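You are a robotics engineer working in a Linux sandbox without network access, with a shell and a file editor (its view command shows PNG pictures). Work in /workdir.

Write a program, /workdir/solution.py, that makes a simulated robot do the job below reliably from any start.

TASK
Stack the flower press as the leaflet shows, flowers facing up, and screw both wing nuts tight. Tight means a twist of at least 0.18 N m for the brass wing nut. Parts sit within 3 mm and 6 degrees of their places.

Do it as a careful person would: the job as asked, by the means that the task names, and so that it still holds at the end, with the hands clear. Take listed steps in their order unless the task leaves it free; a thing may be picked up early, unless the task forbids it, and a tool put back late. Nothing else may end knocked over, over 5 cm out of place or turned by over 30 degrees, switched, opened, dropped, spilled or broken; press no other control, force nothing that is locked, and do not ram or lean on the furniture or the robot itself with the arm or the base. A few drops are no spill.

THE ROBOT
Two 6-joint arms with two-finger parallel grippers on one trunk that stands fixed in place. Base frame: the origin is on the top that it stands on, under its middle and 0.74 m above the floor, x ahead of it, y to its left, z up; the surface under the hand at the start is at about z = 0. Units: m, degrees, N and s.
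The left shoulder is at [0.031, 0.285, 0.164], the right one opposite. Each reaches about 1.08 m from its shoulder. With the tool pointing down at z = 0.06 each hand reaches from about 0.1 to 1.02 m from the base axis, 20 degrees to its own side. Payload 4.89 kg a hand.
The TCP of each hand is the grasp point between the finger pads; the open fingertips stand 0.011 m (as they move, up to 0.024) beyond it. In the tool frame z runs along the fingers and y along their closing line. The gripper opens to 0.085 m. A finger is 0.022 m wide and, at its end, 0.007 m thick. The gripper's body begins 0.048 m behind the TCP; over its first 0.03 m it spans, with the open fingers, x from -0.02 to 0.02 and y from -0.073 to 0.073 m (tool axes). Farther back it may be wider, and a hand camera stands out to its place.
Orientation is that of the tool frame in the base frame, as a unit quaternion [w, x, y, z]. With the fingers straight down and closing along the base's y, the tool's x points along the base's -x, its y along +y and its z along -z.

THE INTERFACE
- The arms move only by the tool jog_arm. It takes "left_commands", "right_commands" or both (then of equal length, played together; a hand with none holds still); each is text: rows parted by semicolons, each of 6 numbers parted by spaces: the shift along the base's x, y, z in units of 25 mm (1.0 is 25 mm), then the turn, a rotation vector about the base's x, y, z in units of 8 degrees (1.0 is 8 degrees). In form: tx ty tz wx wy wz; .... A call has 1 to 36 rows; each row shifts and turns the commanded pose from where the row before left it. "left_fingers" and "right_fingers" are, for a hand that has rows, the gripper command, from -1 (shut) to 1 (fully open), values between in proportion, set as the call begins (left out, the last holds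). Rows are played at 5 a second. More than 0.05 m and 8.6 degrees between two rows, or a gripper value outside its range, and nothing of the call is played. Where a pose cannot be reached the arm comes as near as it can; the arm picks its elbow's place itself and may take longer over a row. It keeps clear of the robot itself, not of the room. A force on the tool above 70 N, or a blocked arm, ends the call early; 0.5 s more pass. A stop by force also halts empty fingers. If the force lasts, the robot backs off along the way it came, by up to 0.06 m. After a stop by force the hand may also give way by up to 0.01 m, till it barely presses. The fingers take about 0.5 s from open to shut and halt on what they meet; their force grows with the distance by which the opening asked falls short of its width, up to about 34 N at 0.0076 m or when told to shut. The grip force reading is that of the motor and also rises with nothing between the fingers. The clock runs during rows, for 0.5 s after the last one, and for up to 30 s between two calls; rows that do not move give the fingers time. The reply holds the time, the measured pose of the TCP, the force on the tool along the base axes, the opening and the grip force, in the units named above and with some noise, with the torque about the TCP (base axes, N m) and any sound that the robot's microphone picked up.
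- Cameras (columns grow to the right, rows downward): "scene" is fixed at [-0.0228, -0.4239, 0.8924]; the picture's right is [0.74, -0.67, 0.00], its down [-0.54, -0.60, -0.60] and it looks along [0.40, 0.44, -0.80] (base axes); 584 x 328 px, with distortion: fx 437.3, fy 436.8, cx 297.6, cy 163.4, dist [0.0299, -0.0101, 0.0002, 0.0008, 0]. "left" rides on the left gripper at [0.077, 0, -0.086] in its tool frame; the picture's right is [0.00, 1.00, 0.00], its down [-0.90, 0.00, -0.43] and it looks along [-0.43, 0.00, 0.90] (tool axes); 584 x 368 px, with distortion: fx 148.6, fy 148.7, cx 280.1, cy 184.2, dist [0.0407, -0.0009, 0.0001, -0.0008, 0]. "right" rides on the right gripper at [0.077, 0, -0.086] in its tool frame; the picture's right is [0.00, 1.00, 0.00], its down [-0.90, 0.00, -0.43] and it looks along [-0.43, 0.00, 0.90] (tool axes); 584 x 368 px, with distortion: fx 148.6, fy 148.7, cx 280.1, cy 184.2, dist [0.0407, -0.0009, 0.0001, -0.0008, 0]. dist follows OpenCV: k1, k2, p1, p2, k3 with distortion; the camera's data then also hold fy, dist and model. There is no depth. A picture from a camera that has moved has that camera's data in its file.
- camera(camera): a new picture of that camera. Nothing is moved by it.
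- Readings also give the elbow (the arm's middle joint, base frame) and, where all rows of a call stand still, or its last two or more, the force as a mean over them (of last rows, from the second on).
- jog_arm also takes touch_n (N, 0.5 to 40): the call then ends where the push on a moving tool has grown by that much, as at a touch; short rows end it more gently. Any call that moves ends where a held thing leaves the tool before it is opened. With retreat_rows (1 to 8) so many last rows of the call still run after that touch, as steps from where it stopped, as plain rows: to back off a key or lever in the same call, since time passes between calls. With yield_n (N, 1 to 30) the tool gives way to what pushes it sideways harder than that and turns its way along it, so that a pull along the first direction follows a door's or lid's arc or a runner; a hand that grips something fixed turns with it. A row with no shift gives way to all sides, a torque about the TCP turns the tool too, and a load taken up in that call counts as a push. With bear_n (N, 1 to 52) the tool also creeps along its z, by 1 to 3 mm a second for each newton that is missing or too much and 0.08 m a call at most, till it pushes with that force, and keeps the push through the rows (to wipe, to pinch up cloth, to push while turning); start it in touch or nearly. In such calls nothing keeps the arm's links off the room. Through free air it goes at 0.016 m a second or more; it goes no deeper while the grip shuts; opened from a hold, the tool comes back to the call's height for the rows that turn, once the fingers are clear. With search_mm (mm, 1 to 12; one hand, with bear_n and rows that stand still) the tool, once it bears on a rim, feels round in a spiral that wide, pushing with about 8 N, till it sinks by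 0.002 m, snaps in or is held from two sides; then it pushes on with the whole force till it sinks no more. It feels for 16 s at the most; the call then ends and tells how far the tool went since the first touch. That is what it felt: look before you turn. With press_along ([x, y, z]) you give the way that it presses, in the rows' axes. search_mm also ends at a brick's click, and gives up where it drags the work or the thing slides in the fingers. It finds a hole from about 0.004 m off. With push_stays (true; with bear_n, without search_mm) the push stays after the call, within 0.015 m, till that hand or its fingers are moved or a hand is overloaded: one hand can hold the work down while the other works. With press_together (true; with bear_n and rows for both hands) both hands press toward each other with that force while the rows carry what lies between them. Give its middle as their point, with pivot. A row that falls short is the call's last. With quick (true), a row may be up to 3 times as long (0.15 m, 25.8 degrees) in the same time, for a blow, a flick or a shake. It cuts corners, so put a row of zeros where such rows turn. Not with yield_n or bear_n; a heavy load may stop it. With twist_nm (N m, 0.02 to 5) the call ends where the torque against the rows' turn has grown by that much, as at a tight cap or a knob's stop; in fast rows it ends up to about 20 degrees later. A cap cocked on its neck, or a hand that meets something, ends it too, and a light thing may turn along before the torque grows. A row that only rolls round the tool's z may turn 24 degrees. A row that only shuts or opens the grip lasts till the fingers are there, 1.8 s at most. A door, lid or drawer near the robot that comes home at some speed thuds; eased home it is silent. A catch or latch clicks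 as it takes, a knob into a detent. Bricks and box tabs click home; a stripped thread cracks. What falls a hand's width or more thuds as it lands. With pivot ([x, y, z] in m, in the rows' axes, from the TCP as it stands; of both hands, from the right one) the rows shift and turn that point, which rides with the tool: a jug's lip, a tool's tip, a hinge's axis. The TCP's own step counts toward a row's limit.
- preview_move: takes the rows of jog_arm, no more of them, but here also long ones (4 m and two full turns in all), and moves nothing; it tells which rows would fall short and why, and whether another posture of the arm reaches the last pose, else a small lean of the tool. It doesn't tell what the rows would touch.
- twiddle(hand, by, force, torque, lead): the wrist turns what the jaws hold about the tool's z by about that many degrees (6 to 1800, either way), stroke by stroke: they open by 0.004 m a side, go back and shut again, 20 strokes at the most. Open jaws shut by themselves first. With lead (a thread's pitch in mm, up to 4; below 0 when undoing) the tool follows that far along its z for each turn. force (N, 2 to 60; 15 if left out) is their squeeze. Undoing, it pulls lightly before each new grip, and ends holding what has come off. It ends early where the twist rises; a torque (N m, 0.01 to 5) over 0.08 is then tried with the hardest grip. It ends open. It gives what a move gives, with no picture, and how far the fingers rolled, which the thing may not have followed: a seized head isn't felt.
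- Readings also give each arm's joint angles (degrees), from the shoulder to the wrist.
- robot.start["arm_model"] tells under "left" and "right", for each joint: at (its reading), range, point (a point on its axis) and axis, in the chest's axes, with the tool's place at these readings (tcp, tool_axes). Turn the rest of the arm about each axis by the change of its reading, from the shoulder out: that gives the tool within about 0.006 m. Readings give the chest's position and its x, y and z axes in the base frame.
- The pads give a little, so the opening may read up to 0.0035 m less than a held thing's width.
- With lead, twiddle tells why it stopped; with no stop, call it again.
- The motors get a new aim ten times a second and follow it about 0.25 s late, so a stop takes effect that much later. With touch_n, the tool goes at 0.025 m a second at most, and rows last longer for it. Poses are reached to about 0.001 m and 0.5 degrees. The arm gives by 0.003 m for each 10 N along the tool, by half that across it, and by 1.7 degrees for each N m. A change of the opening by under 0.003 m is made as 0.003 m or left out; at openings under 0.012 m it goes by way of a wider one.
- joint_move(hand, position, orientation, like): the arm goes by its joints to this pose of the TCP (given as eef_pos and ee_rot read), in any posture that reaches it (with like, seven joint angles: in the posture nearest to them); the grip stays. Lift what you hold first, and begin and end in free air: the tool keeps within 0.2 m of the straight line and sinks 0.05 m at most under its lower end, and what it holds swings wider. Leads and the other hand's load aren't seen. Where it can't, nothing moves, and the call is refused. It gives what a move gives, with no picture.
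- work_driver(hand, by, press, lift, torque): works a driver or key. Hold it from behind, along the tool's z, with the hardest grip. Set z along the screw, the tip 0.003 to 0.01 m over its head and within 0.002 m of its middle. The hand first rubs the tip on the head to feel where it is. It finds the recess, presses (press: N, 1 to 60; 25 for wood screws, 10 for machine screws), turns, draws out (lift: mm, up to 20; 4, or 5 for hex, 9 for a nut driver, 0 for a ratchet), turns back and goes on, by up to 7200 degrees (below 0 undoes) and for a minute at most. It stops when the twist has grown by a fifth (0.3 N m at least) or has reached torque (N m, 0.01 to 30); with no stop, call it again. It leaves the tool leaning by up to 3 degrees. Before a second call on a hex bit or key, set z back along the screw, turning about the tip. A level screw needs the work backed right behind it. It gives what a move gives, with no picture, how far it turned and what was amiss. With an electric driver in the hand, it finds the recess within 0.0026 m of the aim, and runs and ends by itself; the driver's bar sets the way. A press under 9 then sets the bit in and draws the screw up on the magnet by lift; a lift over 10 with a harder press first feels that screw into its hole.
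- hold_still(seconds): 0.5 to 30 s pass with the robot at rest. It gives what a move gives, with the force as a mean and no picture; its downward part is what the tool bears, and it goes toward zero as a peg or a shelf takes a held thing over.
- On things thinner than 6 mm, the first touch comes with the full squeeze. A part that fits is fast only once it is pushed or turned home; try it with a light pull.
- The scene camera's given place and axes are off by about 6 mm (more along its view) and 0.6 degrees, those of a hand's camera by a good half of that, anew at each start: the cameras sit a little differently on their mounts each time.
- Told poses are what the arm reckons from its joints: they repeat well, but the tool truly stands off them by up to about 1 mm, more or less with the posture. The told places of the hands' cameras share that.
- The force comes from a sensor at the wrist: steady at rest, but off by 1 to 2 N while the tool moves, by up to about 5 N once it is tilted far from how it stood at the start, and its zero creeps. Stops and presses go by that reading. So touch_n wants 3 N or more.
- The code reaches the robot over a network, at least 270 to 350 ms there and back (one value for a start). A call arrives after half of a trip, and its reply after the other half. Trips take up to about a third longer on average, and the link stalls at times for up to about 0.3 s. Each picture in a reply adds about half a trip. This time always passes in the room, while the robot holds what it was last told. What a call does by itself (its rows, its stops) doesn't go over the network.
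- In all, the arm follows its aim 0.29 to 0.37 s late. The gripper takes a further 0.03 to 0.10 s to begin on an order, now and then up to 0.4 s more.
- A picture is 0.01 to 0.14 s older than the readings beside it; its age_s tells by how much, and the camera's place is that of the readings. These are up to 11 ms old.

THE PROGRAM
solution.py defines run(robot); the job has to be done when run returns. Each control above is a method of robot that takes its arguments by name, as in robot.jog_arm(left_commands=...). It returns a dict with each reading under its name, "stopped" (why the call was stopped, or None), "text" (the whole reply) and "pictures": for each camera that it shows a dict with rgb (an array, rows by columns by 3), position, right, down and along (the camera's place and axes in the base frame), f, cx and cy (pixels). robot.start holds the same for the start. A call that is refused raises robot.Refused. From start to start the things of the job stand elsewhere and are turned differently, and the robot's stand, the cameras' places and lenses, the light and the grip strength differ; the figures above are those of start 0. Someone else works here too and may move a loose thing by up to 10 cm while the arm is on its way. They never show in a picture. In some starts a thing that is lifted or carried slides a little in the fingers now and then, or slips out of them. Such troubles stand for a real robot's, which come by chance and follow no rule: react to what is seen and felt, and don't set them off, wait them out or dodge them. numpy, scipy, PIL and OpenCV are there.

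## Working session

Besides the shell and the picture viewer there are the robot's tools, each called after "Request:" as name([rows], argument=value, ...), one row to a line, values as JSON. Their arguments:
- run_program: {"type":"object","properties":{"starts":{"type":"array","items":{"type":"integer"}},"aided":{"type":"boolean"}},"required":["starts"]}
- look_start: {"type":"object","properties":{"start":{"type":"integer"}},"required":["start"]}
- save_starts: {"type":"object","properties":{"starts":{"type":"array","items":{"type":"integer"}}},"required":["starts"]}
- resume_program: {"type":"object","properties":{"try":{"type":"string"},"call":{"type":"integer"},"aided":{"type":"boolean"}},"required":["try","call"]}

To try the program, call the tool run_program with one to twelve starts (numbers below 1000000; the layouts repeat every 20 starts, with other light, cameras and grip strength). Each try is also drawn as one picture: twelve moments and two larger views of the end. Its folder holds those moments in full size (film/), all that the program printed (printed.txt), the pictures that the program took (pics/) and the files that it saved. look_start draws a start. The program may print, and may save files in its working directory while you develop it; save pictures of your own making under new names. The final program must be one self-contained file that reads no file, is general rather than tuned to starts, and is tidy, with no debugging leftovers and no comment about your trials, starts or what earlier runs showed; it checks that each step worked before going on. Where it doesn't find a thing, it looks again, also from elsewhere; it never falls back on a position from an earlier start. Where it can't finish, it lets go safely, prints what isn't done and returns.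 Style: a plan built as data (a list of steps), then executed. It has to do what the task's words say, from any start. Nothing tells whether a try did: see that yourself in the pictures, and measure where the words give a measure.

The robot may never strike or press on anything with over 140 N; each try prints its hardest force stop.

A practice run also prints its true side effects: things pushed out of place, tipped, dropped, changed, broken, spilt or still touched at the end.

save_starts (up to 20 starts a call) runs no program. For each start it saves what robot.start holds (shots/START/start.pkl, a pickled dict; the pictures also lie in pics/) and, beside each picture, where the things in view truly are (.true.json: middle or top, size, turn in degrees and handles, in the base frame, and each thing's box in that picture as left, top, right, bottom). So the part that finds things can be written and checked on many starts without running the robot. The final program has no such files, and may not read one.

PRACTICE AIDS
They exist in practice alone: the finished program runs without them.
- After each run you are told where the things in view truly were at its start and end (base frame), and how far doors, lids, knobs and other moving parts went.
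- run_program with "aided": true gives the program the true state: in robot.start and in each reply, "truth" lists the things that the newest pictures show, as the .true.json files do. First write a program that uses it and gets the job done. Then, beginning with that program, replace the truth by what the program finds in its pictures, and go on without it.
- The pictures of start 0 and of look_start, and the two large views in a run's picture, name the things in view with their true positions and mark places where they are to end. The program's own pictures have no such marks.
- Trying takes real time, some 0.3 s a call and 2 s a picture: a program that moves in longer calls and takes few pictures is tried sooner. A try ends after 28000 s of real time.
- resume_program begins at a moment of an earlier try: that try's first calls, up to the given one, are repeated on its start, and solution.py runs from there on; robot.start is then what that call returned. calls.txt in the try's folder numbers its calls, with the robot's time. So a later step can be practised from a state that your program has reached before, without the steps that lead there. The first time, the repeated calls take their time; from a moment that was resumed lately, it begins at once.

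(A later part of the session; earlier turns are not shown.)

```bash
cd /workdir && cat dev/p4_task.py
```

```text
TIGHT = 0.28  # N m, well over the 0.18 that is asked for
TRAVEL_HEIGHT, CARRYING_HEIGHT = 0.135, 0.17
CLEAR_OF_WINGS = 46 * MM
SQUEEZE = 8.5 * MM  # an opening that falls this far short of a thing's width gives the full grip
PARKING = downward(0.45, 0.24, 0.62)
SURVEYS = (((0.38, -0.17, 0.24, 0), (0.38, 0.05, 0.24, 0), (0.38, 0.27, 0.24, 0)),
           ((0.32, 0.25, 0.27, -40), (0.28, 0.03, 0.27, 0), (0.32, -0.2, 0.27, 40)),
           ((0.30, -0.12, 0.26, 150), (0.34, 0.05, 0.28, 90), (0.30, 0.22, 0.26, 190)))
AROUND_BASE = ((0.05, 0.06, 0.14, 0), (0.08, 0, 0.13, 90), (0, 0.17, 0.13, 90),
               (0.02, -0.06, 0.15, 170), (0.04, -0.1, 0.13, 0), (0, -0.17, 0.13, -90),
               (0.08, 0, 0.13, -90))
MOUNT_SHIFTS = sorted((np.array([x, y, 0]) * MM for x in range(-14, 15, 7)
                       for y in range(-14, 15, 7)), key=np.linalg.norm)


def shows(plate, view, pose):
    """Which side of this plate the face at a pose is: "front", "back" or None."""
    colour, printed = face_of(view, pose)
    log("   face", plate.name, colour, printed)
    if colour is None:
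        return None
    nearest = min(LAYERS, key=lambda other: tint_distance(colour, other.tint)).tint
    return {(BROWN, False): "back", (plate.tint, plate.printed): "front"}.get((nearest, printed))


@dataclass
class Sighting:
    """The pose of a plate's upper face, which side of it that is, and the views that show it."""
    pose: Pose
    side: str
    views: list


class Job:
    """What is known of the scene, and the steps that change it. Each step begins by looking,
    so that it can be taken again after a trouble."""

    def __init__(self, robot):
        self.hand, self.idle = Hand(robot, "right"), Hand(robot, "left")
        self.bench = None
        self.overview = []
        self.places, self.homes = {}, {}
        self.stacked = [BASE]
        self.press_in_doubt = False
        self.bolts = []
        self.turned = {}  # by how many degrees the nut on each bolt has been screwed down
        self.brass = []
        self.loose_nut = None
        self.taken_from = None
        self.tried = []  # the grasps that have been chosen since the last good one

    @property
    def stack_top(self):
        return BOARD_TOP + sum(plate.thickness for plate in self.stacked)

    # Getting about.

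    def travel(self, target, height=TRAVEL_HEIGHT, **options):
        """Goes up, across and down, and turns the hand only well away from the leaflet."""
        here, height = self.hand.pose, max(height, target.p[2])
        up, down = here.at_height(max(height, here.p[2])), target.at_height(height)
        across = [self.bench.off_leaflet(pose) for pose in (up, down)] if self.bench else []
        self.hand.move(up, *across, down, target, **options)

    def look_from(self, pose, **options):
        self.travel(pose, **options)
        self.hand.rest()
        return self.hand.look()

    def surveys(self):
        """Sets of views of the whole work area, each from other places than the one before."""
        for stations in SURVEYS:
            yield [self.look_from(downward(*station), opening=FULL_OPENING) for station in stations]

    def within_reach(self, pose):
        """Whether the hand can come down to a pose. A leaning one has to leave the robot room."""
        if not self.hand.can_roll_to(pose):
            return False
        stations = [pose.at_height(CARRYING_HEIGHT), pose]
        return pose.tilt > 170 or self.hand.can_reach(
            *stations, *(station.shifted(-20 * MM * X) for station in reversed(stations)))

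    def choose(self, grasps):
        """The best untried grasp for which the hand has the room and the arm the reach, or None."""
        best = None
        for grasp in grasps:
            if best and grasp.cost >= best.cost:
                break
            fitted = not any(map(grasp.resembles, self.tried)) and self.bench.fitted(grasp)
            if fitted and (not best or fitted.cost < best.cost) and self.within_reach(fitted.pose):
                best = fitted
        self.tried += [best] if best else []
        return best

    def nudge(self, body, yaw, distance):
        """Pushes a thing that leaves no room for a grasp. Returns the way that it was pushed."""
        hand, push = self.hand, self.choose(self.bench.pushes(body, yaw, distance))
        if push is None:
            self.tried.clear()
            raise Trouble("there is no room for the fingers")
        way = push.pose.R[:, 1] * np.sign(push.pose.to_local(body.mean(axis=0))[1])
        self.travel(push.pose.at_height(TRAVEL_HEIGHT), opening=0)
        hand.move(push.pose.advanced(-25 * MM), touch_n=5)
        if hand.feel(push.pose.advanced(-1.5 * MM).p - hand.pose.p):
            hand.shift(2 * MM * Z)
        start = hand.pose.p
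        hand.feel((distance + PUSH_GAP / 2) * way, force=6)
        pushed = hand.pose.p - start - PUSH_GAP / 2 * way
        log("nudged", push.pose, way, pushed / MM, hand.force)
        back = hand.pose.shifted(-5 * MM * way)
        hand.move(back, back.at_height(TRAVEL_HEIGHT))
        return pushed

    def take(self, grasp):
        """Feels the way to a grasp from just behind it, and shuts the jaws."""
        hand = self.hand
        hand.settle(grasp.pose.advanced(-15 * MM), 0.5 * MM)
        touched = hand.feel(grasp.pose.advanced(grasp.grounded * 4 * MM).p - hand.pose.p)
        log("   felt", touched, grasp.pose.to_local(hand.pose.p) / MM)
        if touched and grasp.pose.to_local(hand.pose.p)[2] < -2.5 * MM:
            raise Trouble("the fingers met something on their way down")
        if touched:  # grounded fingers press a little, so that they cannot ride up on a wing
            hand.shift((1.5 if grasp.grounded else -2) * MM * grasp.pose.R[:, 2])
        elif not grasp.grounded:
            hand.settle(grasp.pose, 0.5 * MM)
        hand.grip(grasp.width - SQUEEZE)
        log("   took", grasp.width, hand.opening, grasp.grounded, grasp.pose.to_local(hand.pose.p) / MM, hand.force)
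        if not hand.holds or not grasp.width - 5.5 * MM < hand.opening < grasp.opening - 6 * MM:
            raise Trouble("the jaws did not close on the part as expected")
        self.tried.clear()
        self.taken_from = hand.pose

    def let_go(self, opening):
        """Opens the jaws and lifts them off what they held."""
        self.taken_from = None
        self.hand.grip(opening)
        self.hand.move(self.hand.pose.shifted(22 * MM * Z))

    def recover(self):
        """Puts down what the hand holds where it was taken from, and raises the hand."""
        hand = self.hand
        hand.rest()
        if self.taken_from and hand.holds:
            origin, self.taken_from = self.taken_from, None
            self.travel(origin.shifted(15 * MM * Z), height=CARRYING_HEIGHT)
            hand.feel(-15 * MM * Z)
        self.taken_from = None
        hand.grip(hand.opening + 12 * MM)
        hand.move(hand.pose.at_height(max(hand.pose.p[2], TRAVEL_HEIGHT + 15 * MM)))

    # Finding out where things are.

    def make_room(self):
        for hand, pose in ((self.idle, PARKING), (self.hand, downward(0.38, -0.17, 0.32))):
            hand.move(hand.pose.at_height(max(hand.pose.p[2], 0.36)), pose, opening=FULL_OPENING)

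    def plates_seen(self, views, chart, plate, height):
        """Where the views show a plate whose upper face is at about a height, best first. The
        leaflet behind the kit shows the same parts, so a nearer place counts for more."""
        fits = []
        for guess in chart.plates(plate.tint, 4):
            view = min(views, key=lambda view: np.linalg.norm(view.camera().p - guess.p))
            pose, share = fit_plate([view], guess.at_height(height), plate.thickness, LEVEL)
            log("  candidate", plate.name, pose, share)
            with_base = plate is BASE or (not self.bench.on_leaflet(pose)
                                          and np.linalg.norm(pose.p - self.bench.board.p) < 0.38)
            if share > 0.4 and with_base and shows(plate, view, pose) == "front":
                fits.append((share - 1.5 * pose.p[0], pose))
        return [pose for _, pose in sorted(fits, key=lambda fit: -fit[0])]

    def find_parts(self):
        for self.overview in self.surveys():
            chart = Map(self.overview, RISER_TOP + 8 * MM)
            for plate in (BASE, *LAYERS):
                height = (BOARD_TOP if plate is BASE else RISER_TOP) + plate.thickness
                seen = self.plates_seen(self.overview, chart, plate, height)
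                if not seen:
                    break
                self.places[plate] = seen[0].at_height(height)
                self.bench = Bench(self.places[BASE])
            else:
                return
        raise Trouble(f"the {plate.name} is not in sight")

    def calibrate_camera(self):
        """The camera may sit too far off for one fit to find it, so the fit starts from several
        shifts. The parts' places were seen with that camera, and shift along with it."""
        x, y, _ = self.places[BASE].p
        views = [self.look_from(downward(x + dx, y + dy, z, yaw), height=z)
                 for dx, dy, z, yaw in AROUND_BASE]
        for shift in MOUNT_SHIFTS:
            self.hand.mount[:] = *shift, 0, 0, 0
            along = self.overview[1].tool.R @ shift
            plates = [(self.places[plate].shifted(along), plate.thickness) for plate in LAYERS]
            poses, share = calibrate(views, plates, self.hand.mount)
            log("mount", shift * 1000, self.hand.mount * 1000, share)
            if share > 0.8:
                break
        else:
            self.hand.mount[:] = 0
            self.find_parts()
            raise Trouble("the camera's views do not agree")
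        self.homes = dict(zip(LAYERS, poses))
        base = self.places[BASE].shifted(self.homes[TOP].p - self.places[TOP].p)
        self.places.update(self.homes)
        self.overview += views
        self.place_press(fit_plate(views, base, BASE.thickness, LEVEL, use=~ON_HOLE)[0])

    def place_press(self, pose):
        """Notes where the press stands, given the pose of one of its layers."""
        base = flat_pose(*pose.p[:2], BOARD_TOP + BASE.thickness, 90 + wrap(pose.yaw - 90, 180))
        self.places[BASE] = base
        self.bolts = list(base.at_height(BOLT_TOP).to_world(np.outer((-1, 1), HOLE_OFFSET * X)))
        for plate in self.stacked:
            self.bench.blocks.pop(plate, None)
        self.bench.blocks[self.stacked[-1]] = base.at_height(self.stack_top), PLATE_SIZE
        for k, bolt in enumerate(self.bolts):
            self.bench.blocks["bolt", k] = Pose(bolt), (10 * MM, 10 * MM)

    def find_press_if_in_doubt(self):
        if self.press_in_doubt:
            self.press_in_doubt = False
            self.place_press(self.sight_plate(self.stacked[-1]).pose)

    def view_of_bolt(self, place, turned=0):
        pose = self.hand.over(place, 0.115, self.places[BASE].yaw + turned)
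        return self.look_from(pose, height=0.12, opening=FULL_OPENING)

    def measure_bolt(self, guess):
        """A bolt's tip, from two opposite sides so that the camera's errors cancel."""
        tips = [bolt_tip(self.view_of_bolt(guess, turned), guess) for turned in (0, -180)]
        log("bolt", tips)
        found = all(tip is not None and math.dist(tip, guess) < 4.5 * MM for tip in tips)
        if not found or math.dist(*tips) > 2.5 * MM:
            self.press_in_doubt = True
            raise Trouble("a bolt's tip cannot be made out")
        return np.mean(tips, axis=0)

    def map_bench(self):
        self.find_press_if_in_doubt()
        one, other = (self.measure_bolt(guess) for guess in self.bolts)
        if abs(np.linalg.norm(other - one) - 2 * HOLE_OFFSET) > 1.5 * MM:
            raise Trouble("the bolts are not as far apart as the holes")
        base = Pose((one + other) / 2, turn(Z, heading(other - one)))
        self.bench = Bench(base)
        self.place_press(base)
        self.bench.leaflet = find_leaflet(self.overview, self.bench.edge)
        for side in (-1, 1):
            cleats = self.places[BASE] @ Pose(side * (PLATE_WIDTH + CLEAT_DEPTH) / 2 * Y)
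            self.bench.blocks["cleats", side] = cleats, (PLATE_LENGTH, CLEAT_DEPTH)
        for plate, side in itertools.product(LAYERS, (-1, 1)):
            riser = self.places[plate].at_height(RISER_TOP) @ Pose(side * RISER_OFFSET * X)
            self.bench.blocks[plate, side] = riser, RISER_SIZE
            self.bench.blocks[plate] = self.places[plate], PLATE_SIZE
        log("STATE", self.hand.mount * 1000, self.bolts, self.places[BASE])

    # Stacking.

    def plate_guesses(self, plate):
        yield self.places[plate]
        for views in self.surveys():
            for _, pose in search(PlateSearch.anywhere, views, plate, self.bench)[:3]:
                yield pose

    def levelled(self, plate, pose):
        """A plate's measured pose, put right if it plainly lies flat on something known."""
        for level in (self.stack_top, RISER_TOP, BOARD_TOP, 0):
            if pose.tilt < 2.5 and abs(pose.p[2] - plate.thickness - level) < 2.5 * MM:
                return flat_pose(*pose.p[:2], level + plate.thickness, pose.yaw)
        return pose

    def view_of_plate(self, place, turned=0):
        height = max(TRAVEL_HEIGHT, place.p[2] + 75 * MM)
        pose = downward(*place.p[:2], height, 60 + wrap(place.yaw - 60, 180) + turned)
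        return self.look_from(self.bench.off_leaflet(pose), opening=PLATE_WIDTH + 10 * MM)

    def sight_near(self, plate, guess):
        """Looks at a place from several sides. Returns the sighting of a plate there, or None."""
        for enough in (1.05, 0.8):
            views = [self.view_of_plate(guess, turned) for turned in (-70, 0)]
            pose, share = fit_plate(views, guess, plate.thickness, FREE)
            log("sight", plate.name, pose, share)
            if share > 0.85 and pose.tilt < 3 and shows(plate, views[-1], pose) == "front":
                return Sighting(self.levelled(plate, pose), "front", views)
            views.append(self.view_of_plate(guess, 80))
            fits = search(PlateSearch.near, views, plate, self.bench, guess)
            log("sight+", plate.name, fits[:1], plate_truth(self.hand.robot, plate))
            if not fits:
                break
            merit, guess = fits[0]
            side = shows(plate, max(views, key=lambda view: view.facing(guess)), guess)
            if side and merit > enough:
                return Sighting(self.levelled(plate, guess), side, views)
        return None

    def sight_plate(self, plate):
        """Looks for a plate where it was last, and then everywhere."""
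        for guess in self.plate_guesses(plate):
            sighting = self.sight_near(plate, guess)
            if sighting:
                self.places[plate] = sighting.pose
                return sighting
        raise Trouble(f"the {plate.name} is not in sight")

    def pick_plate(self, plate, sighting, grasp):
< truncated lines 308-440 >
... + 10 * MM)
        self.places[plate] = seat

    def lies_on(self, plate, seat):
        """Whether a plate is seen to lie flat and face up in its place on the stack."""
        if np.linalg.norm(self.places[plate].p - seat.p) > 10 * MM:
            return False
        view = self.view_of_plate(seat)
        pose, share = fit_plate([view], seat, plate.thickness, RESTING, CLOSE_REACHES, use=~ON_HOLE)
        log("lies on", (pose.p - seat.p) / MM, pose.yaw, share)
        in_place = np.linalg.norm(pose.p - seat.p) < 2.5 * MM and abs(pose.yaw - seat.yaw) < 3
        return share > 0.75 and in_place and shows(plate, view, pose) == "front"

    def stack(self, plate):
        self.find_press_if_in_doubt()
        seat = self.places[BASE].at_height(self.stack_top + plate.thickness)
        if not self.lies_on(plate, seat):
            self.lower_plate(plate, self.hover_plate(plate, self.fetch_plate(plate), seat), seat)
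            if not self.lies_on(plate, seat):
                raise Trouble(f"the {plate.name} does not lie flat on the stack")
        self.stacked.append(plate)
        self.place_press(seat)

    # The wing nuts.

    def nut_guesses(self):
        """Places to look for a loose nut. One that lies on the press is in the way and comes
        first, but the brass at a bolt that has its nut comes last."""
        def rank(spot):
            at_bolt = any(math.dist(spot, self.bolts[k]) < 35 * MM for k in self.turned)
            return at_bolt, spot[2] < self.stack_top

        if self.loose_nut is not None:
            yield self.loose_nut
        for views in self.surveys():
            self.bench.mark_nuts([])
            spots = sorted(Map(views, 7 * MM, self.bench).brass_spots(), key=rank)
            self.brass = [spot for spot in spots if self.bench.leaflet.to_local(spot)[0] < 0]
            log("brass", spots, self.brass)
            while self.brass:
                yield self.brass.pop(0)

    def views_of_nut(self, place):
        """Three views of a place, from the sides on which least is in the way."""
        bench, height = self.bench, max(0.11, place[2] + 50 * MM)
        around = place + [15 * MM * turn(Z, angle)[0] for angle in range(0, 360, 30)]
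        poses = [bench.off_leaflet(downward(*place[:2], height, bench.board.yaw + yaw))
                 for yaw in (70, 0, -70, 115, 165, -105)]
        poses = sorted(filter(self.hand.can_roll_to, poses),
                       key=lambda pose: bench.hides(around, pose.to_world(CAMERA_PLACE)).sum() // 2)
        return [self.look_from(pose, height=height, opening=FULL_OPENING) for pose in poses[:3]]

    def is_loose(self, nut):
        """Whether a nut that is seen may be lifted: it is neither a drawing nor on a bolt."""
        for k, bolt in enumerate(self.bolts):
            if nut.tilt < 15 and np.all(np.abs(nut.p - bolt) < np.array([4, 4, 12]) * MM):
                if k in self.turned:
                    return False
                self.turned[k] = 0
                raise Trouble("a nut sits on a bolt already")
        return self.bench.leaflet.to_local(nut.p)[0] < 5 * MM

    def sight_nut(self):
        """The pose of a loose nut; searches for one if there is need."""
        for guess in self.nut_guesses():
            nuts = find_nuts(self.views_of_nut(guess), guess, self.bench)
            nuts = [nut for nut in nuts if self.is_loose(nut)]
            log("truth", nut_truth(self.hand.robot))
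            if nuts:
                self.loose_nut, *beside = (nut.to_world(NUT_MIDDLE) for nut in nuts)
                self.bench.mark_nuts([])
                nut = self.bench.settled(nuts[0])
                self.brass = beside or [spot for spot in self.brass if spot[2] < self.stack_top
                                        and math.dist(spot, self.loose_nut) > 25 * MM]
                self.bench.mark_nuts(self.brass)
                return nut
        raise Trouble("no loose wing nut is in sight")

    def pick_nut(self, nut):
        """Takes a nut as best it can. Returns its pose in the tool frame, and whether the
        opening bears that pose out."""
        grasp = self.choose(nut_grasps(nut))
        if grasp is None:
            self.loose_nut += self.nudge(nut.to_world(NUT_POINTS), self.bench.board.yaw, 30 * MM)
            raise Trouble("the nut had to be pushed clear")
        log("grasp", grasp.width, lean_and_yaw(grasp.pose.R), grasp.pose.p, grasp.grounded)
        view = self.look_from(grasp.pose.advanced(-15 * MM).shifted(10 * MM * Z),
                              opening=max(grasp.opening, 36 * MM))
        seen, overlap = fit_nut([Patch(view, nut.to_world(NUT_MIDDLE), self.bench)], nut, RESTING)
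        log("close", (seen.p - nut.p) / MM, nut_angle(seen, nut), overlap)
        in_sight = self.bench.hides(nut.to_world(NUT_POINTS), view.camera().p).mean() < 0.25
        if in_sight and (overlap < 0.55 or np.linalg.norm(seen.p - nut.p) > 3 * MM):
            raise Trouble("the nut is no longer where it was")
        self.hand.grip(grasp.opening)
        self.take(grasp)
        line = X if grasp.width > 32 * MM else Z if grasp.width > 17 * MM else Y
        held = squared_up(self.hand.pose.inverse() @ nut, line, 9.3 * MM * Z)
        return held, abs(self.hand.opening - grasp.width) < 2.5 * MM

    def has_slid(self, held):
        """Whether the held nut is seen to have slid along the pads."""
        self.hand.rest()
        view = self.hand.look()
        expected = view.tool @ held
        patch = Patch(view, expected.to_world(NUT_MIDDLE), self.bench)
        seen, overlap = fit_nut([patch], expected, IN_HAND)
        if overlap < 0.45:
            raise Trouble("the nut is not held as it should be")
        slid = (seen.to_world(NUT_MIDDLE) - expected.to_world(NUT_MIDDLE)) @ view.tool.R
        log("in hand", slid / MM, overlap, self.hand.opening, nut_truth(self.hand.robot))
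        return abs(slid[0]) > 2.2 * MM

    def set_down(self, held, axes, place):
        """Sets the held nut down at a place, with the tool in an orientation."""
        hand = self.hand
        nut = Pose(np.zeros(3), axes) @ held
        offset = np.append(nut.to_world(NUT_MIDDLE / 2)[:2], nut.to_world(NUT_POINTS)[:, 2].min())
        pose = Pose(place - offset, axes)
        self.travel(downward(*pose.p[:2], 0.15, lean_and_yaw(axes)[1]))
        hand.move(pose.at_height(0.15), pose.shifted(12 * MM * Z))
        if not hand.holds:
            raise Trouble("the nut is no longer in the fingers")
        width = hand.opening
        hand.feel(pose.p - 4 * MM * Z - hand.pose.p, force=3)
        log("set down", hand.stopped, (hand.pose.p - pose.p) / MM, hand.opening, hand.force)
        self.let_go(width + 14 * MM)
        hand.move(hand.pose.at_height(0.15), downward(*hand.pose.p[:2], 0.15, hand.yaw))
        self.loose_nut = place + NUT_MIDDLE

    def stand_up(self, held):
        """Stands the held nut on the press, near enough to its end for the hand to hang over."""
        base, axis = self.places[BASE], held.R[:, 2]
        place = base.at_height(self.stack_top).to_world(20 * MM * X)
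        lean = turn(Y, min(angle_between(axis, -Z), MOST_LEAN)) @ DOWN @ turn(Z, -heading(axis))
        options = [turn(Z, base.yaw + way) @ lean for way in (-10, -50)]
        axes = next(R for R in options if self.hand.can_roll_to(Pose(place, R)))
        self.set_down(held, axes, place)

    def lay_down(self, held):
        """Lays the held nut on a free part of the board, with its wings toward the robot.
        One that would stand on its wings is leaned so that it topples."""
        hand, board, nut = self.hand, self.bench.board, self.hand.pose @ held
        leans = (-20, 20) if nut.tilt > 150 else (0,)
        axes = min((turn(nut.R[:, 0], lean) @ hand.pose.R for lean in leans), key=lambda R: R[2, 2])
        places = board.to_world([[0.06, y, 0] for y in (-0.155, 0.155, -0.24, 0.24)])
        place = min(places, key=lambda place: np.linalg.norm(place - hand.pose.p)
                    + sum(np.linalg.norm(place - spot) < 70 * MM for spot in self.brass))
        options = [turn(Z, yaw) @ axes for yaw in range(0, 360, 15)]
        axes = min((R for R in options if hand.can_roll_to(Pose(place, R))),
                   key=lambda R: R @ held.R[:, 2] @ board.R[:, 0])
        self.set_down(held, axes, place)

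    def start_thread(self, k, held):
        """Sets the held nut on a bolt and gives it its first turn. Returns whether it took."""
        hand, bolt = self.hand, self.bolts[k]
        on_tip = downward(0, 0, 0, hand.free_yaw(bolt) + 150)
        on_tip = on_tip.shifted(bolt - on_tip.to_world(held.p))
        self.travel(on_tip.shifted(10 * MM * Z))
        if self.has_slid(held):
            return False
        hand.settle(on_tip.shifted(2 * MM * Z))
        log("over bolt", (hand.pose.p - on_tip.p) / MM)
        hand.feel(-7 * MM * Z)
        log("on bolt", (hand.pose.p - on_tip.p) / MM, hand.force)
        if on_tip.p[2] - hand.pose.p[2] < MM:
            hand.jog([np.zeros(6)] * 3, bear_n=6, search_mm=4)
            log("searched", (hand.pose.p - on_tip.p) / MM, hand.force)
            if on_tip.p[2] - hand.pose.p[2] < MM:
                return False
        start = hand.yaw
        free = hand.roll(-300, stride=15, bear_n=5, twist_nm=0.2)
        log("first turn", free, start - hand.yaw, (hand.pose.p - on_tip.p) / MM, hand.force, hand.torque)
        if not free:
            hand.roll(start - hand.yaw + 15, stride=15)
            return False
        self.turned[k], self.loose_nut = start - hand.yaw, None
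        self.let_go(CLEAR_OF_WINGS)
        return True

    def nut_on(self, k):
        """The pose of the nut that sits on a bolt, or None. Since the press may have slid, it is
        found anew before a second look."""
        left = max(BOLT_TOP - 2 * MM - THREAD_PITCH * self.turned[k] / 360, self.stack_top)
        for turned in (0, -180):
            self.find_press_if_in_doubt()
            trials = [flat_pose(*self.bolts[k][:2], left, yaw) for yaw in range(0, 180, 10)]
            view = self.view_of_bolt(self.bolts[k], turned)
            patch = Patch(view, trials[0].to_world(NUT_MIDDLE), self.bench)
            nut, overlap = fit_nut([patch], max(trials, key=patch.overlap), RESTING)
            log("on bolt?", k, (nut.p - self.bolts[k]) / MM, nut.yaw, overlap, nut_truth(self.hand.robot))
            if overlap > 0.55 and math.dist(nut.p, trials[0].p) < (4 if turned else 3) * MM:
                return nut
            self.press_in_doubt = not turned
        return None

    def put_nut_on(self, k):
        """Brings a loose nut onto a bolt, changing the grip on it as often as that takes."""
        self.turned.pop(k, None)
        for _ in range(6):
            nut = self.sight_nut()
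            clear = all(math.dist(spot, self.bolts[k]) > 35 * MM for spot in (nut.p, *self.brass))
            ready = clear and nut.tilt < 30
            if ready:
                self.bolts[k] = self.measure_bolt(self.bolts[k])
            held, certain = self.pick_nut(nut)
            by_boss = certain and 12 * MM < self.hand.opening < 16.5 * MM
            straight = angle_between(held.R[:, 2], -Z) < 3 and abs(held.p[0]) < 2 * MM
            if ready and by_boss and straight and self.start_thread(k, held):
                return
            if self.brass and self.brass[0][2] > self.stack_top:  # both nuts were on the press
                self.lay_down(held)
                self.loose_nut, self.brass = self.brass[0], [self.loose_nut]
            elif certain and can_stand_up(held.R[:, 2]):
                self.stand_up(held)
            else:
                self.lay_down(held)
        raise Trouble("the nut does not go onto its bolt")

    def last_degrees(self, zero):
        """Turns on in small steps until the nut is tight or the wrist's range ends. Returns the
        twist, if most of it is still there a moment later."""
        hand, twist = self.hand, 0.0
        while twist < TIGHT and hand.yaw > hand.free_yaw(hand.pose.p) - 155:
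            hand.jog([[0, 0, 0, 0, 0, -5], np.zeros(6), np.zeros(6)])
            twist = hand.torque[2] - zero
            log("   creep", twist, hand.yaw, hand.opening)
            if twist >= TIGHT:
                hand.rest()
                log("   rested", hand.torque[2] - zero)
                twist = min(twist, 2 * (hand.torque[2] - zero))
        return twist

    def tighten(self, k, nut, seated):
        """Screws a nut down in half turns, with a new grip on its boss for each."""
        hand, wings = self.hand, nut.yaw
        middle = hand.free_yaw(nut.p)
        height = self.stack_top + 3 * MM + tip_reach(2 * BOSS_RADIUS)
        for stroke in range(24):
            start = middle + 70 + wrap(wings - middle - 70, 180)
            pose = downward(*self.bolts[k][:2], height, start)
            if stroke == 0:
                self.travel(pose.at_height(0.125), height=0.125, opening=CLEAR_OF_WINGS)
                hand.move(pose, touch_n=5)
            else:
                hand.roll(start - hand.yaw, stride=22.5)
            hand.settle(pose, 0.9 * MM)
            zero = hand.torque[2]
            hand.grip(0)
            if not 11 * MM < hand.opening < 17 * MM:
                raise Trouble("the jaws did not close on the nut's boss")
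            seated = seated or not hand.roll(middle - 25 - hand.yaw, sink=0.7 * THREAD_PITCH,
                                             stride=15, twist_nm=0.14)
            twist = self.last_degrees(zero) if seated else 0.0
            log("stroke", stroke, start - hand.yaw, (hand.pose.p - pose.p) / MM, hand.opening, hand.force, hand.torque[2] - zero)
            self.turned[k] += start - hand.yaw
            hand.grip(CLEAR_OF_WINGS)
            if twist >= TIGHT:
                hand.move(hand.pose.at_height(TRAVEL_HEIGHT))
                print(f"nut {k + 1}: {twist:.2f} N m after {self.turned[k] / 360:.1f} turns")
                return
            wings, seated = hand.yaw, twist > 0.12
        raise Trouble("the nut turns without getting tight")

    def screw_on(self, k):
        self.find_press_if_in_doubt()
        nut = self.nut_on(k) if k in self.turned else None
        if nut is None:
            self.put_nut_on(k)
            nut = self.nut_on(k)
        if nut is None:
            raise Trouble("the nut did not stay on its bolt")
        self.bench.blocks["wings", k] = Pose(self.bolts[k] + 11 * MM * Z), (36 * MM, 36 * MM)
        self.tighten(k, nut, seated=False)

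    def check_nut(self, k):
        """Sees that a nut is on its bolt and has run down far enough, and tries it again."""
        nut = self.nut_on(k)
        if nut is None or THREAD_PITCH * self.turned[k] / 360 < BOLT_TOP - self.stack_top - 4 * MM:
            raise Trouble("the nut is not down on the press")
        self.tighten(k, nut, seated=True)

    def withdraw(self):
        self.hand.move(self.hand.pose.at_height(0.26), opening=FULL_OPENING)
```

```bash
cd /workdir && sed -n 300,445p dev/p4_task.py
```

```text
        for guess in self.plate_guesses(plate):
            sighting = self.sight_near(plate, guess)
            if sighting:
                self.places[plate] = sighting.pose
                return sighting
        raise Trouble(f"the {plate.name} is not in sight")

    def pick_plate(self, plate, sighting, grasp):
        """Takes a plate squarely across its long edges. Returns its pose in the tool frame."""
        pose = sighting.pose
        close = self.look_from(grasp.pose.advanced(-15 * MM).shifted(15 * MM * Z))
        _, share = fit_plate([close], pose, plate.thickness, FREE, CLOSE_REACHES)
        seen, _ = fit_plate([*sighting.views, close], pose, plate.thickness, FREE)
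        log("close", seen, share)
        if share < 0.6 or np.linalg.norm(seen.p - pose.p) > 4 * MM:
            raise Trouble(f"the {plate.name} is no longer where it was")
        seen = self.levelled(plate, seen)
        self.take(replace(grasp, pose=seen @ pose.inverse() @ grasp.pose))
        held = Pose(self.hand.pose.to_local(seen.p) * [1, 0, 1], DOWN)
        self.unthread(held)
        return held

    def unthread(self, held):
        """If a hole of the held plate is on a bolt, levels the plate so that it cannot jam."""
        pose, holes = self.hand.pose @ held, np.outer((-1, 1), HOLE_OFFSET * X)
        for hole, bolt in itertools.product(holes, self.bolts):
            place = pose.to_world(hole)
            if np.linalg.norm((place - bolt)[:2]) < 6 * MM:
                level = flat_pose(*place[:2], pose.to_world(holes)[:, 2].max() + 3 * MM, pose.yaw)
                self.hand.move(level @ Pose(-hole) @ held.inverse(), stride=8 * MM)
                log("unthreaded", self.hand.force)
                return

    def put_back(self, plate, sighting, grasp):
        """Takes a plate that lies awkwardly as best it can, and lays it on its risers again."""
        hand, thickness = self.hand, plate.thickness
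        held = grasp.pose.inverse() @ sighting.pose
        if grasp.width == thickness:
            held = squared_up(held, Z, held.inverse().to_world(15 * MM * Z) * Y - thickness / 2 * Z)
            held = held if sighting.side == "front" else other_face(held, thickness)
        opening = grasp.opening + 6 * MM
        tools = (pose @ held.inverse() for pose in touchdowns(self.homes[plate], thickness))
        tool = next((tool for tool in tools if tool.tilt > 134
                     and self.bench.clearance(tool.to_world(hand_points(opening)), 2 * MM).min() > 0
                     and self.within_reach(tool)), None)
        if tool is None:
            return
        log("put back", grasp.width, grasp.opening, held, lean_and_yaw(grasp.pose.R), grasp.pose.p, grasp.grounded, "to", lean_and_yaw(tool.R), tool @ held)
        self.travel(grasp.pose.advanced(-45 * MM), opening=grasp.opening)
        hand.move(grasp.pose.advanced(-15 * MM), touch_n=5)
        self.take(grasp)
        self.unthread(held)
        self.travel(tool.shifted(15 * MM * Z), height=CARRYING_HEIGHT)
        hand.feel(-22 * MM * Z, force=3)
        log("laid", hand.stopped, (hand.pose.p - tool.p) / MM, hand.opening, hand.force)
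        self.taken_from, self.places[plate] = None, self.homes[plate]
        hand.grip(opening)
        hand.move(hand.pose.advanced(-40 * MM), stride=10 * MM)

    def turn_over(self, plate, held):
        """The idle hand takes the held plate by its end, rolls it over and hands it back."""
        hand, other = self.hand, self.idle
        face = flat_pose(self.bench.board.p[0], -0.03, 0.18, 90) @ Pose(np.zeros(3), turn(Y, -45))
        giving = face @ held.inverse()
        reach = PLATE_LENGTH / 2 - 28 * MM + tip_reach(PLATE_WIDTH)
        taking = face @ Pose(np.array([reach, 0, -plate.thickness / 2]), turn(Y, -90))
        rolled = taking @ Pose(np.zeros(3), turn(Z, 180))
        wide, tight = PLATE_WIDTH + 20 * MM, PLATE_WIDTH - SQUEEZE
        self.travel(giving, height=0.2)
        try:
            other.move(taking.advanced(-0.15), taking.advanced(-45 * MM), opening=wide)
            other.move(taking, touch_n=6)
            other.grip(tight)
            log("handover", other.opening, other.force, hand.force)
            if not other.holds:
                raise Trouble(f"the other hand did not get the {plate.name}")
            hand.grip(wide)
            hand.move(giving.advanced(-60 * MM))
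            other.move(rolled)
            seen, share = fit_plate([hand.look()], face, plate.thickness, FREE)
            log("rolled", face.to_local(seen.p) / MM, to_rotvec(face.R.T @ seen.R), share)
            giving = (seen if share > 0.5 else face) @ held.inverse().advanced(MM)
            hand.move(giving.advanced(-20 * MM))
            hand.move(giving, touch_n=6)
            hand.grip(tight)
            log("handback", hand.opening, other.force, hand.force)
        finally:
            other.grip(wide)
            other.move(other.pose.advanced(-0.15), PARKING)

    def fetch_plate(self, plate):
        """Gets a plate into the hand, square and front up. Returns its pose in the tool frame."""
        self.bench.blocks.pop(plate, None)
        for _ in range(4):
            sighting = self.sight_plate(plate)
            pose = sighting.pose
            grasp = self.choose(plate_grasps(pose, plate.thickness))
            if grasp is None:
                body = pose.to_world(plate_points(plate.thickness))
                self.places[plate] = pose.shifted(self.nudge(body, pose.yaw, 50 * MM))
            elif grasp.square:
                held = self.pick_plate(plate, sighting, grasp)
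                if sighting.side == "back":
                    self.turn_over(plate, held)
                return held
            else:
                self.put_back(plate, sighting, grasp)
        raise Trouble(f"the {plate.name} cannot be taken squarely")

    def hover_plate(self, plate, held, seat):
        """Brings the plate over the bolts, allowing for how it is seen to lie in the fingers."""
        hover = seat.at_height(BOLT_TOP + plate.thickness + 14 * MM)
        for _ in range(4):
            pose = hover @ held.inverse()
            view = self.look_from(pose, height=pose.p[2] + 6 * MM)
            seen, share = fit_plate([view], view.tool @ held, plate.thickness, FREE)
            now = view.tool.inverse() @ seen
            slid, pitch = now.p - held.p, to_rotvec(now.R @ held.R.T)[1]
            log("held", slid / MM, to_rotvec(now.R @ held.R.T), share, self.hand.opening)
            if share < 0.5 or not self.hand.holds:
                break
            if abs(pitch) < 4 and abs(slid[2]) < 6 * MM:
                return held.shifted(slid[0] * X)
            held = Pose(now.p * [1, 0, 1], turn(Y, pitch) @ held.R)
        raise Trouble(f"the {plate.name} is not held as it should be")

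    def lower_plate(self, plate, held, seat):
        hand = self.hand
        on_tips = seat.at_height(BOLT_TOP + plate.thickness) @ held.inverse()
        end = (seat @ held.inverse()).p[2]
        hand.settle(on_tips.shifted(5 * MM * Z))
        log("settled", (hand.pose.p - on_tips.p) / MM, to_rotvec(hand.pose.R @ on_tips.R.T))
        touched = hand.feel((end - 8 * MM - hand.pose.p[2]) * Z, force=5)
        log("down", touched, (hand.pose.p - on_tips.at_height(end).p) / MM, hand.force, hand.torque)
        if hand.pose.p[2] > end + 5 * MM:
            hand.jog([np.zeros(6)] * 3, bear_n=8, search_mm=4)
            log("searched", (hand.pose.p - on_tips.at_height(end).p) / MM, hand.force, hand.torque)
        if not touched or hand.pose.p[2] > on_tips.p[2] - 10 * MM:
            self.press_in_doubt = True
            raise Trouble(f"the {plate.name} does not go over the bolts")
        self.let_go(PLATE_WIDTH + 10 * MM)
        self.places[plate] = seat

    def lies_on(self, plate, seat):
        """Whether a plate is seen to lie flat and face up in its place on the stack."""
        if np.linalg.norm(self.places[plate].p - seat.p) > 10 * MM:
```

```bash
cd /workdir && cat dev/p3b_bench.py dev/p5_run.py
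```

```text
@functools.lru_cache(maxsize=None)
def hand_points(opening):
    """Points on the outside of the hand, in its tool frame."""
    tip, inner = tip_reach(opening) / MM, opening / 2 / MM
    slices = [(tip - back, (-half, half), (inner, inner + thick), spacing)
              for back, half, thick, spacing in ((0, 11, 7, 6), (18, 11, 9, 12), (30, 14, 18, 15),
                                                 (45, 20, 28, 15))]
    slices += [(-48, (-20, 20), (0, 64 + inner / 4.7), 15), (-55, (-50, -28), (0, 25), 25),
               (-72, (60, 98), (0, 22), 20), (-150, (-45, 45), (0, 45), 45),
               (-242, (-60, 60), (0, 60), 60)]

    def spread(low, high, spacing):
        return np.linspace(low, high, 1 + math.ceil((high - low) / spacing))

    return MM * np.array([[x, side * y, z] for z, xs, ys, spacing in slices for side in (-1, 1)
                          for x in spread(*xs, spacing) for y in spread(*ys, spacing)])


PUSH_GAP = 16 * MM  # between the middle of the shut fingers and what they are about to push


class Bench:
    """What stands on the table, as level blocks and the leaning leaflet behind them."""

    def __init__(self, base):
        ahead = wrap(base.yaw - 90, 180)
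        self.board = flat_pose(*base.p[:2], BOARD_TOP, ahead) @ Pose(BASE_SETBACK * X)
        self.edge = self.board.at_height(0) @ Pose(BOARD_SIZE[0] / 2 * X)
        self.leaflet = self.edge
        self.blocks = {"board": (self.board, BOARD_SIZE)}

    def mark_nuts(self, spots):
        """Replaces the blocks that stand for loose nuts."""
        for k in range(4):
            self.blocks.pop(("nut", k), None)
        for k, spot in enumerate(spots[:4]):
            self.blocks["nut", k] = Pose(spot + 8 * MM * Z), (30 * MM, 30 * MM)

    def height(self, points, margin=0.0):
        """The height of what lies under the points, with every block grown by the margin."""
        top = np.maximum(self.leaflet.to_local(points)[..., 0] + margin, 0) / LEAFLET_SLOPE
        for pose, size in self.blocks.values():
            local = np.abs(pose.to_local(points))
            inside = (local[..., 0] < size[0] / 2 + margin) & (local[..., 1] < size[1] / 2 + margin)
            top = np.maximum(top, inside * pose.p[2])
        return top

    def clearance(self, points, margin=0.0):
        return points[..., 2] - self.height(points, margin)

    def hides(self, points, eye):
        """Which points cannot be seen from a place."""
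        rays = unit(eye - points)
        return np.any([self.clearance(points + distance * rays) < 0
                       for distance in np.arange(10, 110, 14) * MM], axis=0)

    def fitted(self, grasp):
        """A grasp, held back so far that the fingertips are clear. None if that is more than it
        can spare, or if the rest of the hand has no room."""
        points = np.vstack([hand_points(grasp.opening), hand_points(grasp.width)])
        is_tip = points[:, 2] > 10 * MM

        def clear(part, backs):
            trials = grasp.pose.to_world(part - np.reshape(backs, (-1, 1, 1)) * Z)
            return self.clearance(trials, 1.2 * MM).min(axis=1) > 0

        if not clear(points, grasp.spare):
            return None
        backs = np.linspace(0, grasp.spare, 20)
        back = backs[np.argmax(clear(points[is_tip], backs))]
        if not clear(points[~is_tip], (back - MM, back + 15 * MM)).all():
            return None
        return replace(grasp, pose=grasp.pose.advanced(-back), grounded=back > 0,
                       cost=grasp.cost + 5 * max(1.5 - (grasp.spare - back) / MM, 0))

    def pushes(self, body, yaw, distance):
        """Places behind a body's points from which the shut fingers can push it along their
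        closing line, as grasps. Those that lead to a free part of the board come first."""
        options = []
        for angle, aside, side in itertools.product(
                range(0, 360, 45), (0, -8, 8, -16, 16), (-90, 90)):
            frame = flat_pose(*body.mean(axis=0)[:2], 0, yaw + angle) @ Pose(aside * MM * Y)
            local, way = frame.to_local(body), distance * frame.R[:, 0]
            ahead = local[np.abs(local[:, 1]) < 8 * MM]
            if len(ahead):
                rear = ahead[ahead[:, 0] < ahead[:, 0].min() + 10 * MM, 2]
                start = local[np.abs(local[:, 1]) < 22 * MM, 0].min() - PUSH_GAP
                pose = frame @ downward(start, 0, rear.min() + tip_reach(0), side)
                blocked = min(self.clearance(body + k * way, -MM).min() for k in (0.3, 0.6, 1))
                crowded = np.abs(self.height(body + way, 25 * MM) - BOARD_TOP).mean()
                cost = (crowded - 3 * min(blocked, 0) + 0.3 * abs(aside) * MM) / MM
                options.append(Grasp(pose, 0, 0, max(np.ptp(rear) - 4 * MM, 0), cost))
        return sorted(options, key=lambda option: option.cost)

    def on_leaflet(self, pose):
        """Whether a plate seen at a pose would have to be one of the leaflet's drawings."""
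        return self.leaflet.to_local(pose.p)[0] > -15 * MM

    def off_leaflet(self, pose):
        """The nearest pose at which the hand may turn freely."""
        beyond = self.leaflet.to_local(pose.p)[0] + 40 * MM
        return pose.shifted(-max(beyond, 0) * self.leaflet.R[:, 0])

    def settled(self, nut):
        """A measured nut's pose, corrected for the way it has to rest on what is under it."""
        for rest, near in ((0, 10), (90, 14), (120, 8)):
            if abs(nut.tilt - rest) < near:
                middle = Pose(nut.to_world(NUT_MIDDLE),
                              turn(np.cross(Z, nut.R[:, 2]), rest - nut.tilt) @ nut.R)
                nut = middle @ Pose(-NUT_MIDDLE)
        gap = self.clearance(nut.to_world(NUT_POINTS), -1.5 * MM).min()
        return nut.shifted(-gap * Z) if -3.5 * MM < gap < 5.5 * MM else nut


@dataclass
class Grasp:
    """A pose at which to shut the jaws from an opening on a thing of some width."""
    pose: Pose
    width: float
    opening: float
    spare: float  # how far the hand may stay behind the pose
    cost: float
    square: bool = False  # a plate that is held so can be stacked
    grounded: bool = False  # the fingertips reach down to what the thing lies on

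    def resembles(self, other):
        apart = self.pose.inverse() @ other.pose
        return np.linalg.norm(apart.p[:2]) < 2 * MM and np.linalg.norm(to_rotvec(apart.R)) < 6


@dataclass
class NutGrip:
    """A way to hold the nut, in millimetres in its frame. The pads have to reach past each
    contact by the least cover, and if they can by the full one. They may stand beside the
    centre by the leeway."""
    axis: np.ndarray
    width: float
    centre: tuple
    contacts: list
    least: float
    full: float
    leeway: float
    cost: float


BY_BOSS = NutGrip(Y, 15.0, (0, 0, 7.5), [(0, 7.5)], 3, 5, leeway=6, cost=0)
BY_WING_TIPS = NutGrip(X, 34.6, (0, 0, 13.5), [(-17.3, 16.45), (17.3, 16.45)], 1.2, 6,
                       leeway=6, cost=2)
BY_ENDS = NutGrip(Z, 18.6, (0, 0, 9.3), [(-11, 18.5), (11, 18.5)], 1.2, 5, leeway=7, cost=1)
BY_ONE_WING = [NutGrip(Y, 3.5, (side * 12, 0, 14), [(side * 12, 15)], 1, 4, leeway=5, cost=3)
               for side in (-1, 1)]
BY_CORNERS = [NutGrip(unit([side, 0, 1]), 18.6, (0, 0, 10),
                      [(-side * 14.85, 5), (side * 15.55, 18.6)], 1.2, 5, leeway=4, cost=6)
              for side in (-1, 1)]
NUT_GRIPS = BY_BOSS, BY_WING_TIPS, BY_ENDS, *BY_ONE_WING, *BY_CORNERS
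PITCHES = -24, -16, -8, -4, 0, 4, 8, 16, 24
MOST_LEAN = 72.0  # of the tool, when it sets a nut down
MOST_TOTTER = 27.0  # from this tilt a nut still falls onto its seat


def can_stand_up(axis):
    """Whether a nut with this axis in the tool frame can be set down on its seat."""
    lean = angle_between(axis, -Z)
    return lean < 35 or (lean < MOST_LEAN + MOST_TOTTER and abs(heading(axis)) < 25)


def squared_up(held, line, middle):
    """A thing's pose in the tool frame, once the jaws have centred a point of it and turned a
    line of it to their closing line."""
    line = held.R @ line
    line = line * np.sign(line[1])
    axes = turn(np.cross(line, Y), angle_between(line, Y)) @ held.R
    return Pose(held.to_world(middle) * [1, 0, 1], axes) @ Pose(-middle)


def pinch(pose, body, contacts, least, full, width, cost):
    """The grasp along a pose's axes that has a body's points in the middle between the pads.
    These reach past each contact by the full cover, and have to by the least."""
    depth = pose.to_local(contacts)[..., 2].min(axis=1).max() + full
    points = pose.to_local(body)
    span = points[points[:, 2] < depth + MM, 1]
    place = np.array([0, (span.max() + span.min()) / 2, depth - tip_reach(width)])
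    return Grasp(pose @ Pose(place), width, round(np.ptp(span) + 10 * MM, 3), full - least, cost)


def nut_grasps(nut):
    """Grasps on a nut from above, best first."""
    options = []
    for grip, side, swivel, pitch, bank in itertools.product(
            NUT_GRIPS, (-1, 1), range(-16, 17, 8), PITCHES, range(-20, 21, 4)):
        line = side * nut.R @ grip.axis
        askew = abs(math.degrees(math.asin(np.clip(line[2], -1, 1))) - bank)
        if askew <= 20:
            axes = turn(Z, heading(line) - 90 + swivel) @ turn(X, bank) @ turn(Y, pitch) @ DOWN
            cost = grip.cost + 0.1 * abs(pitch) + 0.3 * max(abs(bank) - 4, 0) + 0.2 * abs(swivel)
            cost += 0.05 * askew + 0.2 * max(askew - 15, 0)
            cost += 0 if can_stand_up(nut.R[:, 2] @ axes) else 5
            options += [(cost + share ** 2, grip, axes, share) for share in (0, -0.7, 0.7, -1, 1)]
    for cost, grip, axes, share in sorted(options, key=lambda option: option[0]):
        centre = nut.to_world(np.array(grip.centre) * MM)
        pose = Pose(centre, axes) @ Pose(share * grip.leeway * MM * X)
        faces = [[[x, y * WING_THICKNESS / 2 / MM, z] for y in (-1, 1)] for x, z in grip.contacts]
        yield pinch(pose, nut.to_world(NUT_POINTS), nut.to_world(np.array(faces) * MM),
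                    grip.least * MM, grip.full * MM, grip.width * MM, cost)


def plate_grasps(pose, thickness):
    """Grasps on a plate, best first: across its width or, if it leans steeply, by its faces.
    The slant runs from 0, along the plate's normal, to 90, down its slope."""
    high = 1 if pose.R[2, 1] > 0 else -1
    ahead = 0 if abs(wrap(pose.yaw - 60)) < 90 else 180
    section = np.array([[[0, y, z] for z in (0, -thickness)]
                        for y in np.linspace(high, -high, 14) * PLATE_WIDTH / 2])
    grasps = []
    for offset, flip, pitch, slant in itertools.product(
            (0, 20, -20, 40, -40, 60, -60, 76, -76), (0, 180), (0, 20, -20),
            (0, 10, 20, 30, 60, 75, 90)):
        axes = turn(X, -high * slant) @ turn(Z, ahead + flip) @ turn(Y, pitch) @ DOWN
        tool, cut = pose @ Pose(offset * MM * X, axes), pose.to_world(section + offset * MM * X)
        lean, askew = 180 - tool.tilt, min(slant, 90 - slant)
        square = abs(offset) <= 40 and pitch == slant == 0
        cost = 0.1 * (abs(offset) + abs(pitch) + lean) + 0.2 * askew + bool(flip)
        cost += 0 if square else 15
        body = cut.reshape(-1, 3)
        if slant < 45:
            width = np.ptp(tool.to_local(body)[:, 1])
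            grasp = pinch(tool, body, cut[[0, -1]], 3 * MM, thickness - 1.5 * MM, width, cost)
        else:
            grasp = pinch(tool, body, cut[:1], 12 * MM, 22 * MM, thickness, cost)
            grasp.opening += 6 * MM
        if lean < 52:
            grasps.append(replace(grasp, square=square))
    return sorted(grasps, key=lambda grasp: grasp.cost)


def plate_points(thickness):
    xs, ys = np.linspace(-0.5, 0.5, 25) * PLATE_LENGTH, np.linspace(-0.5, 0.5, 9) * PLATE_WIDTH
    return np.array(list(itertools.product(xs, ys, (0, -thickness))))


def touchdowns(home, thickness):
    """Poses in which a plate has one long edge on the risers under a place, the flattest first."""
    for roll, side, yaw in itertools.product(range(0, 80, 10), (-1, 1), (0, 180)):
        edge = np.array([0, side * PLATE_WIDTH / 2, -thickness])
        place = edge * Y * (0.7 if roll else 1)
        yield (home.at_height(RISER_TOP) @ Pose(np.zeros(3), turn(Z, yaw))
               @ Pose(place, turn(X, -side * roll)) @ Pose(-edge))


@dataclass
class Step:
    """A method of Job with its arguments."""
    name: str
    action: Callable
    arguments: tuple = ()


PLAN = [
    Step("make room", Job.make_room),
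    Step("find the parts", Job.find_parts),
    Step("calibrate the hand's camera", Job.calibrate_camera),
    Step("measure the bolts and the leaflet", Job.map_bench),
    *(Step(f"stack the {plate.name}", Job.stack, (plate,)) for plate in LAYERS),
    Step("screw the first wing nut tight", Job.screw_on, (0,)),
    Step("screw the second wing nut tight", Job.screw_on, (1,)),
    Step("check the second wing nut", Job.check_nut, (1,)),
    Step("check the first wing nut", Job.check_nut, (0,)),
    Step("take the hand away", Job.withdraw),
]
ATTEMPTS = 12


def succeeds(robot, name, action, *arguments):
    """Whether an action goes through. Numbers that defeat a fit are one more trouble."""
    try:
        action(*arguments)
        return True
    except (Trouble, robot.Refused, ValueError, cv2.error) as trouble:
        print(f"{name}: {trouble}")
        log("TROUBLE", name, trouble)
        return False


def execute(robot, job, plan):
    """Takes the steps in their order, each until it has worked. Returns those left undone."""
    for index, step in enumerate(plan):
        for _ in range(ATTEMPTS):
            log("STEP", step.name, robot.clock)
            if succeeds(robot, step.name, step.action, job, *step.arguments):
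                break
            succeeds(robot, "let go safely", job.recover)
        else:
            return plan[index:]
    return []


def run(robot):
    undone = execute(robot, Job(robot), PLAN)
    print("Not done: " + "; ".join(step.name for step in undone) if undone else "Done.")
```

```bash
cd /workdir && ls runs | tail -30; ls runs/026_start226 | head; cat runs/026_start226/printed.txt | head -40; cat dev/picjob.py
```

```text
024_start206
024_start207
024_start208
024_start209
024_start210
024_start211
025_start212
025_start213
025_start214
025_start215
025_start216
025_start217
025_start218
025_start219
025_start220
025_start221
025_start222
025_start223
026_start219
026_start224
026_start225
026_start226
026_start227
026_start228
026_start229
026_start230
026_start231
026_start232
026_start233
026_start234
calls.txt
film
film.png
pics
printed.txt
solution.py
stack the yellow pad: the part slipped out of the fingers
screw the first wing nut tight: the part slipped out of the fingers
nut 1: 0.31 N m after 6.1 turns
screw the second wing nut tight: the part slipped out of the fingers
nut 2: 0.28 N m after 6.1 turns
nut 2: 0.31 N m after 6.2 turns
nut 1: 0.31 N m after 6.2 turns
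Done.
# offline: Views and a Job from the pictures of a run made with the final build
exec(open('/workdir/dev/off.py').read())
import json, os
def log(*a): pass
def pic_views(run, mount):
    out = []
    for f in sorted(glob.glob(f'/workdir/runs/{run}/pics/*_right.json'), key=lambda f: int(os.path.basename(f).split('_')[0]))[1:]:
        d = json.load(open(f)); d['rgb'] = cv2.imread(f[:-4] + 'png')[:, :, ::-1]
        v = View(d, np.zeros(3), FULL_OPENING, mount)
        v.tool = Pose(np.array(d['position']) - v.tool.R @ CAMERA_PLACE, v.tool.R)
        v.call = int(os.path.basename(f).split('_')[0]); out.append(v)
    return out
def pic_job(run):
    class R0: start = pickle.load(open('/workdir/shots/0/start.pkl', 'rb'))
    j = Job(R0); views = pic_views(run, j.hand.mount); it = iter(views)
    shift = np.array([0.38, 0.05, 0.24]) - views[1].tool.p
    j.look_from = lambda *a, **k: next(it)
    j.find_parts(); j.calibrate_camera(); j.map_bench()
    for plate in LAYERS:
        j.bench.blocks.pop(plate); j.stacked.append(plate)
    j.place_press(j.places[BASE])
    return j, views
```

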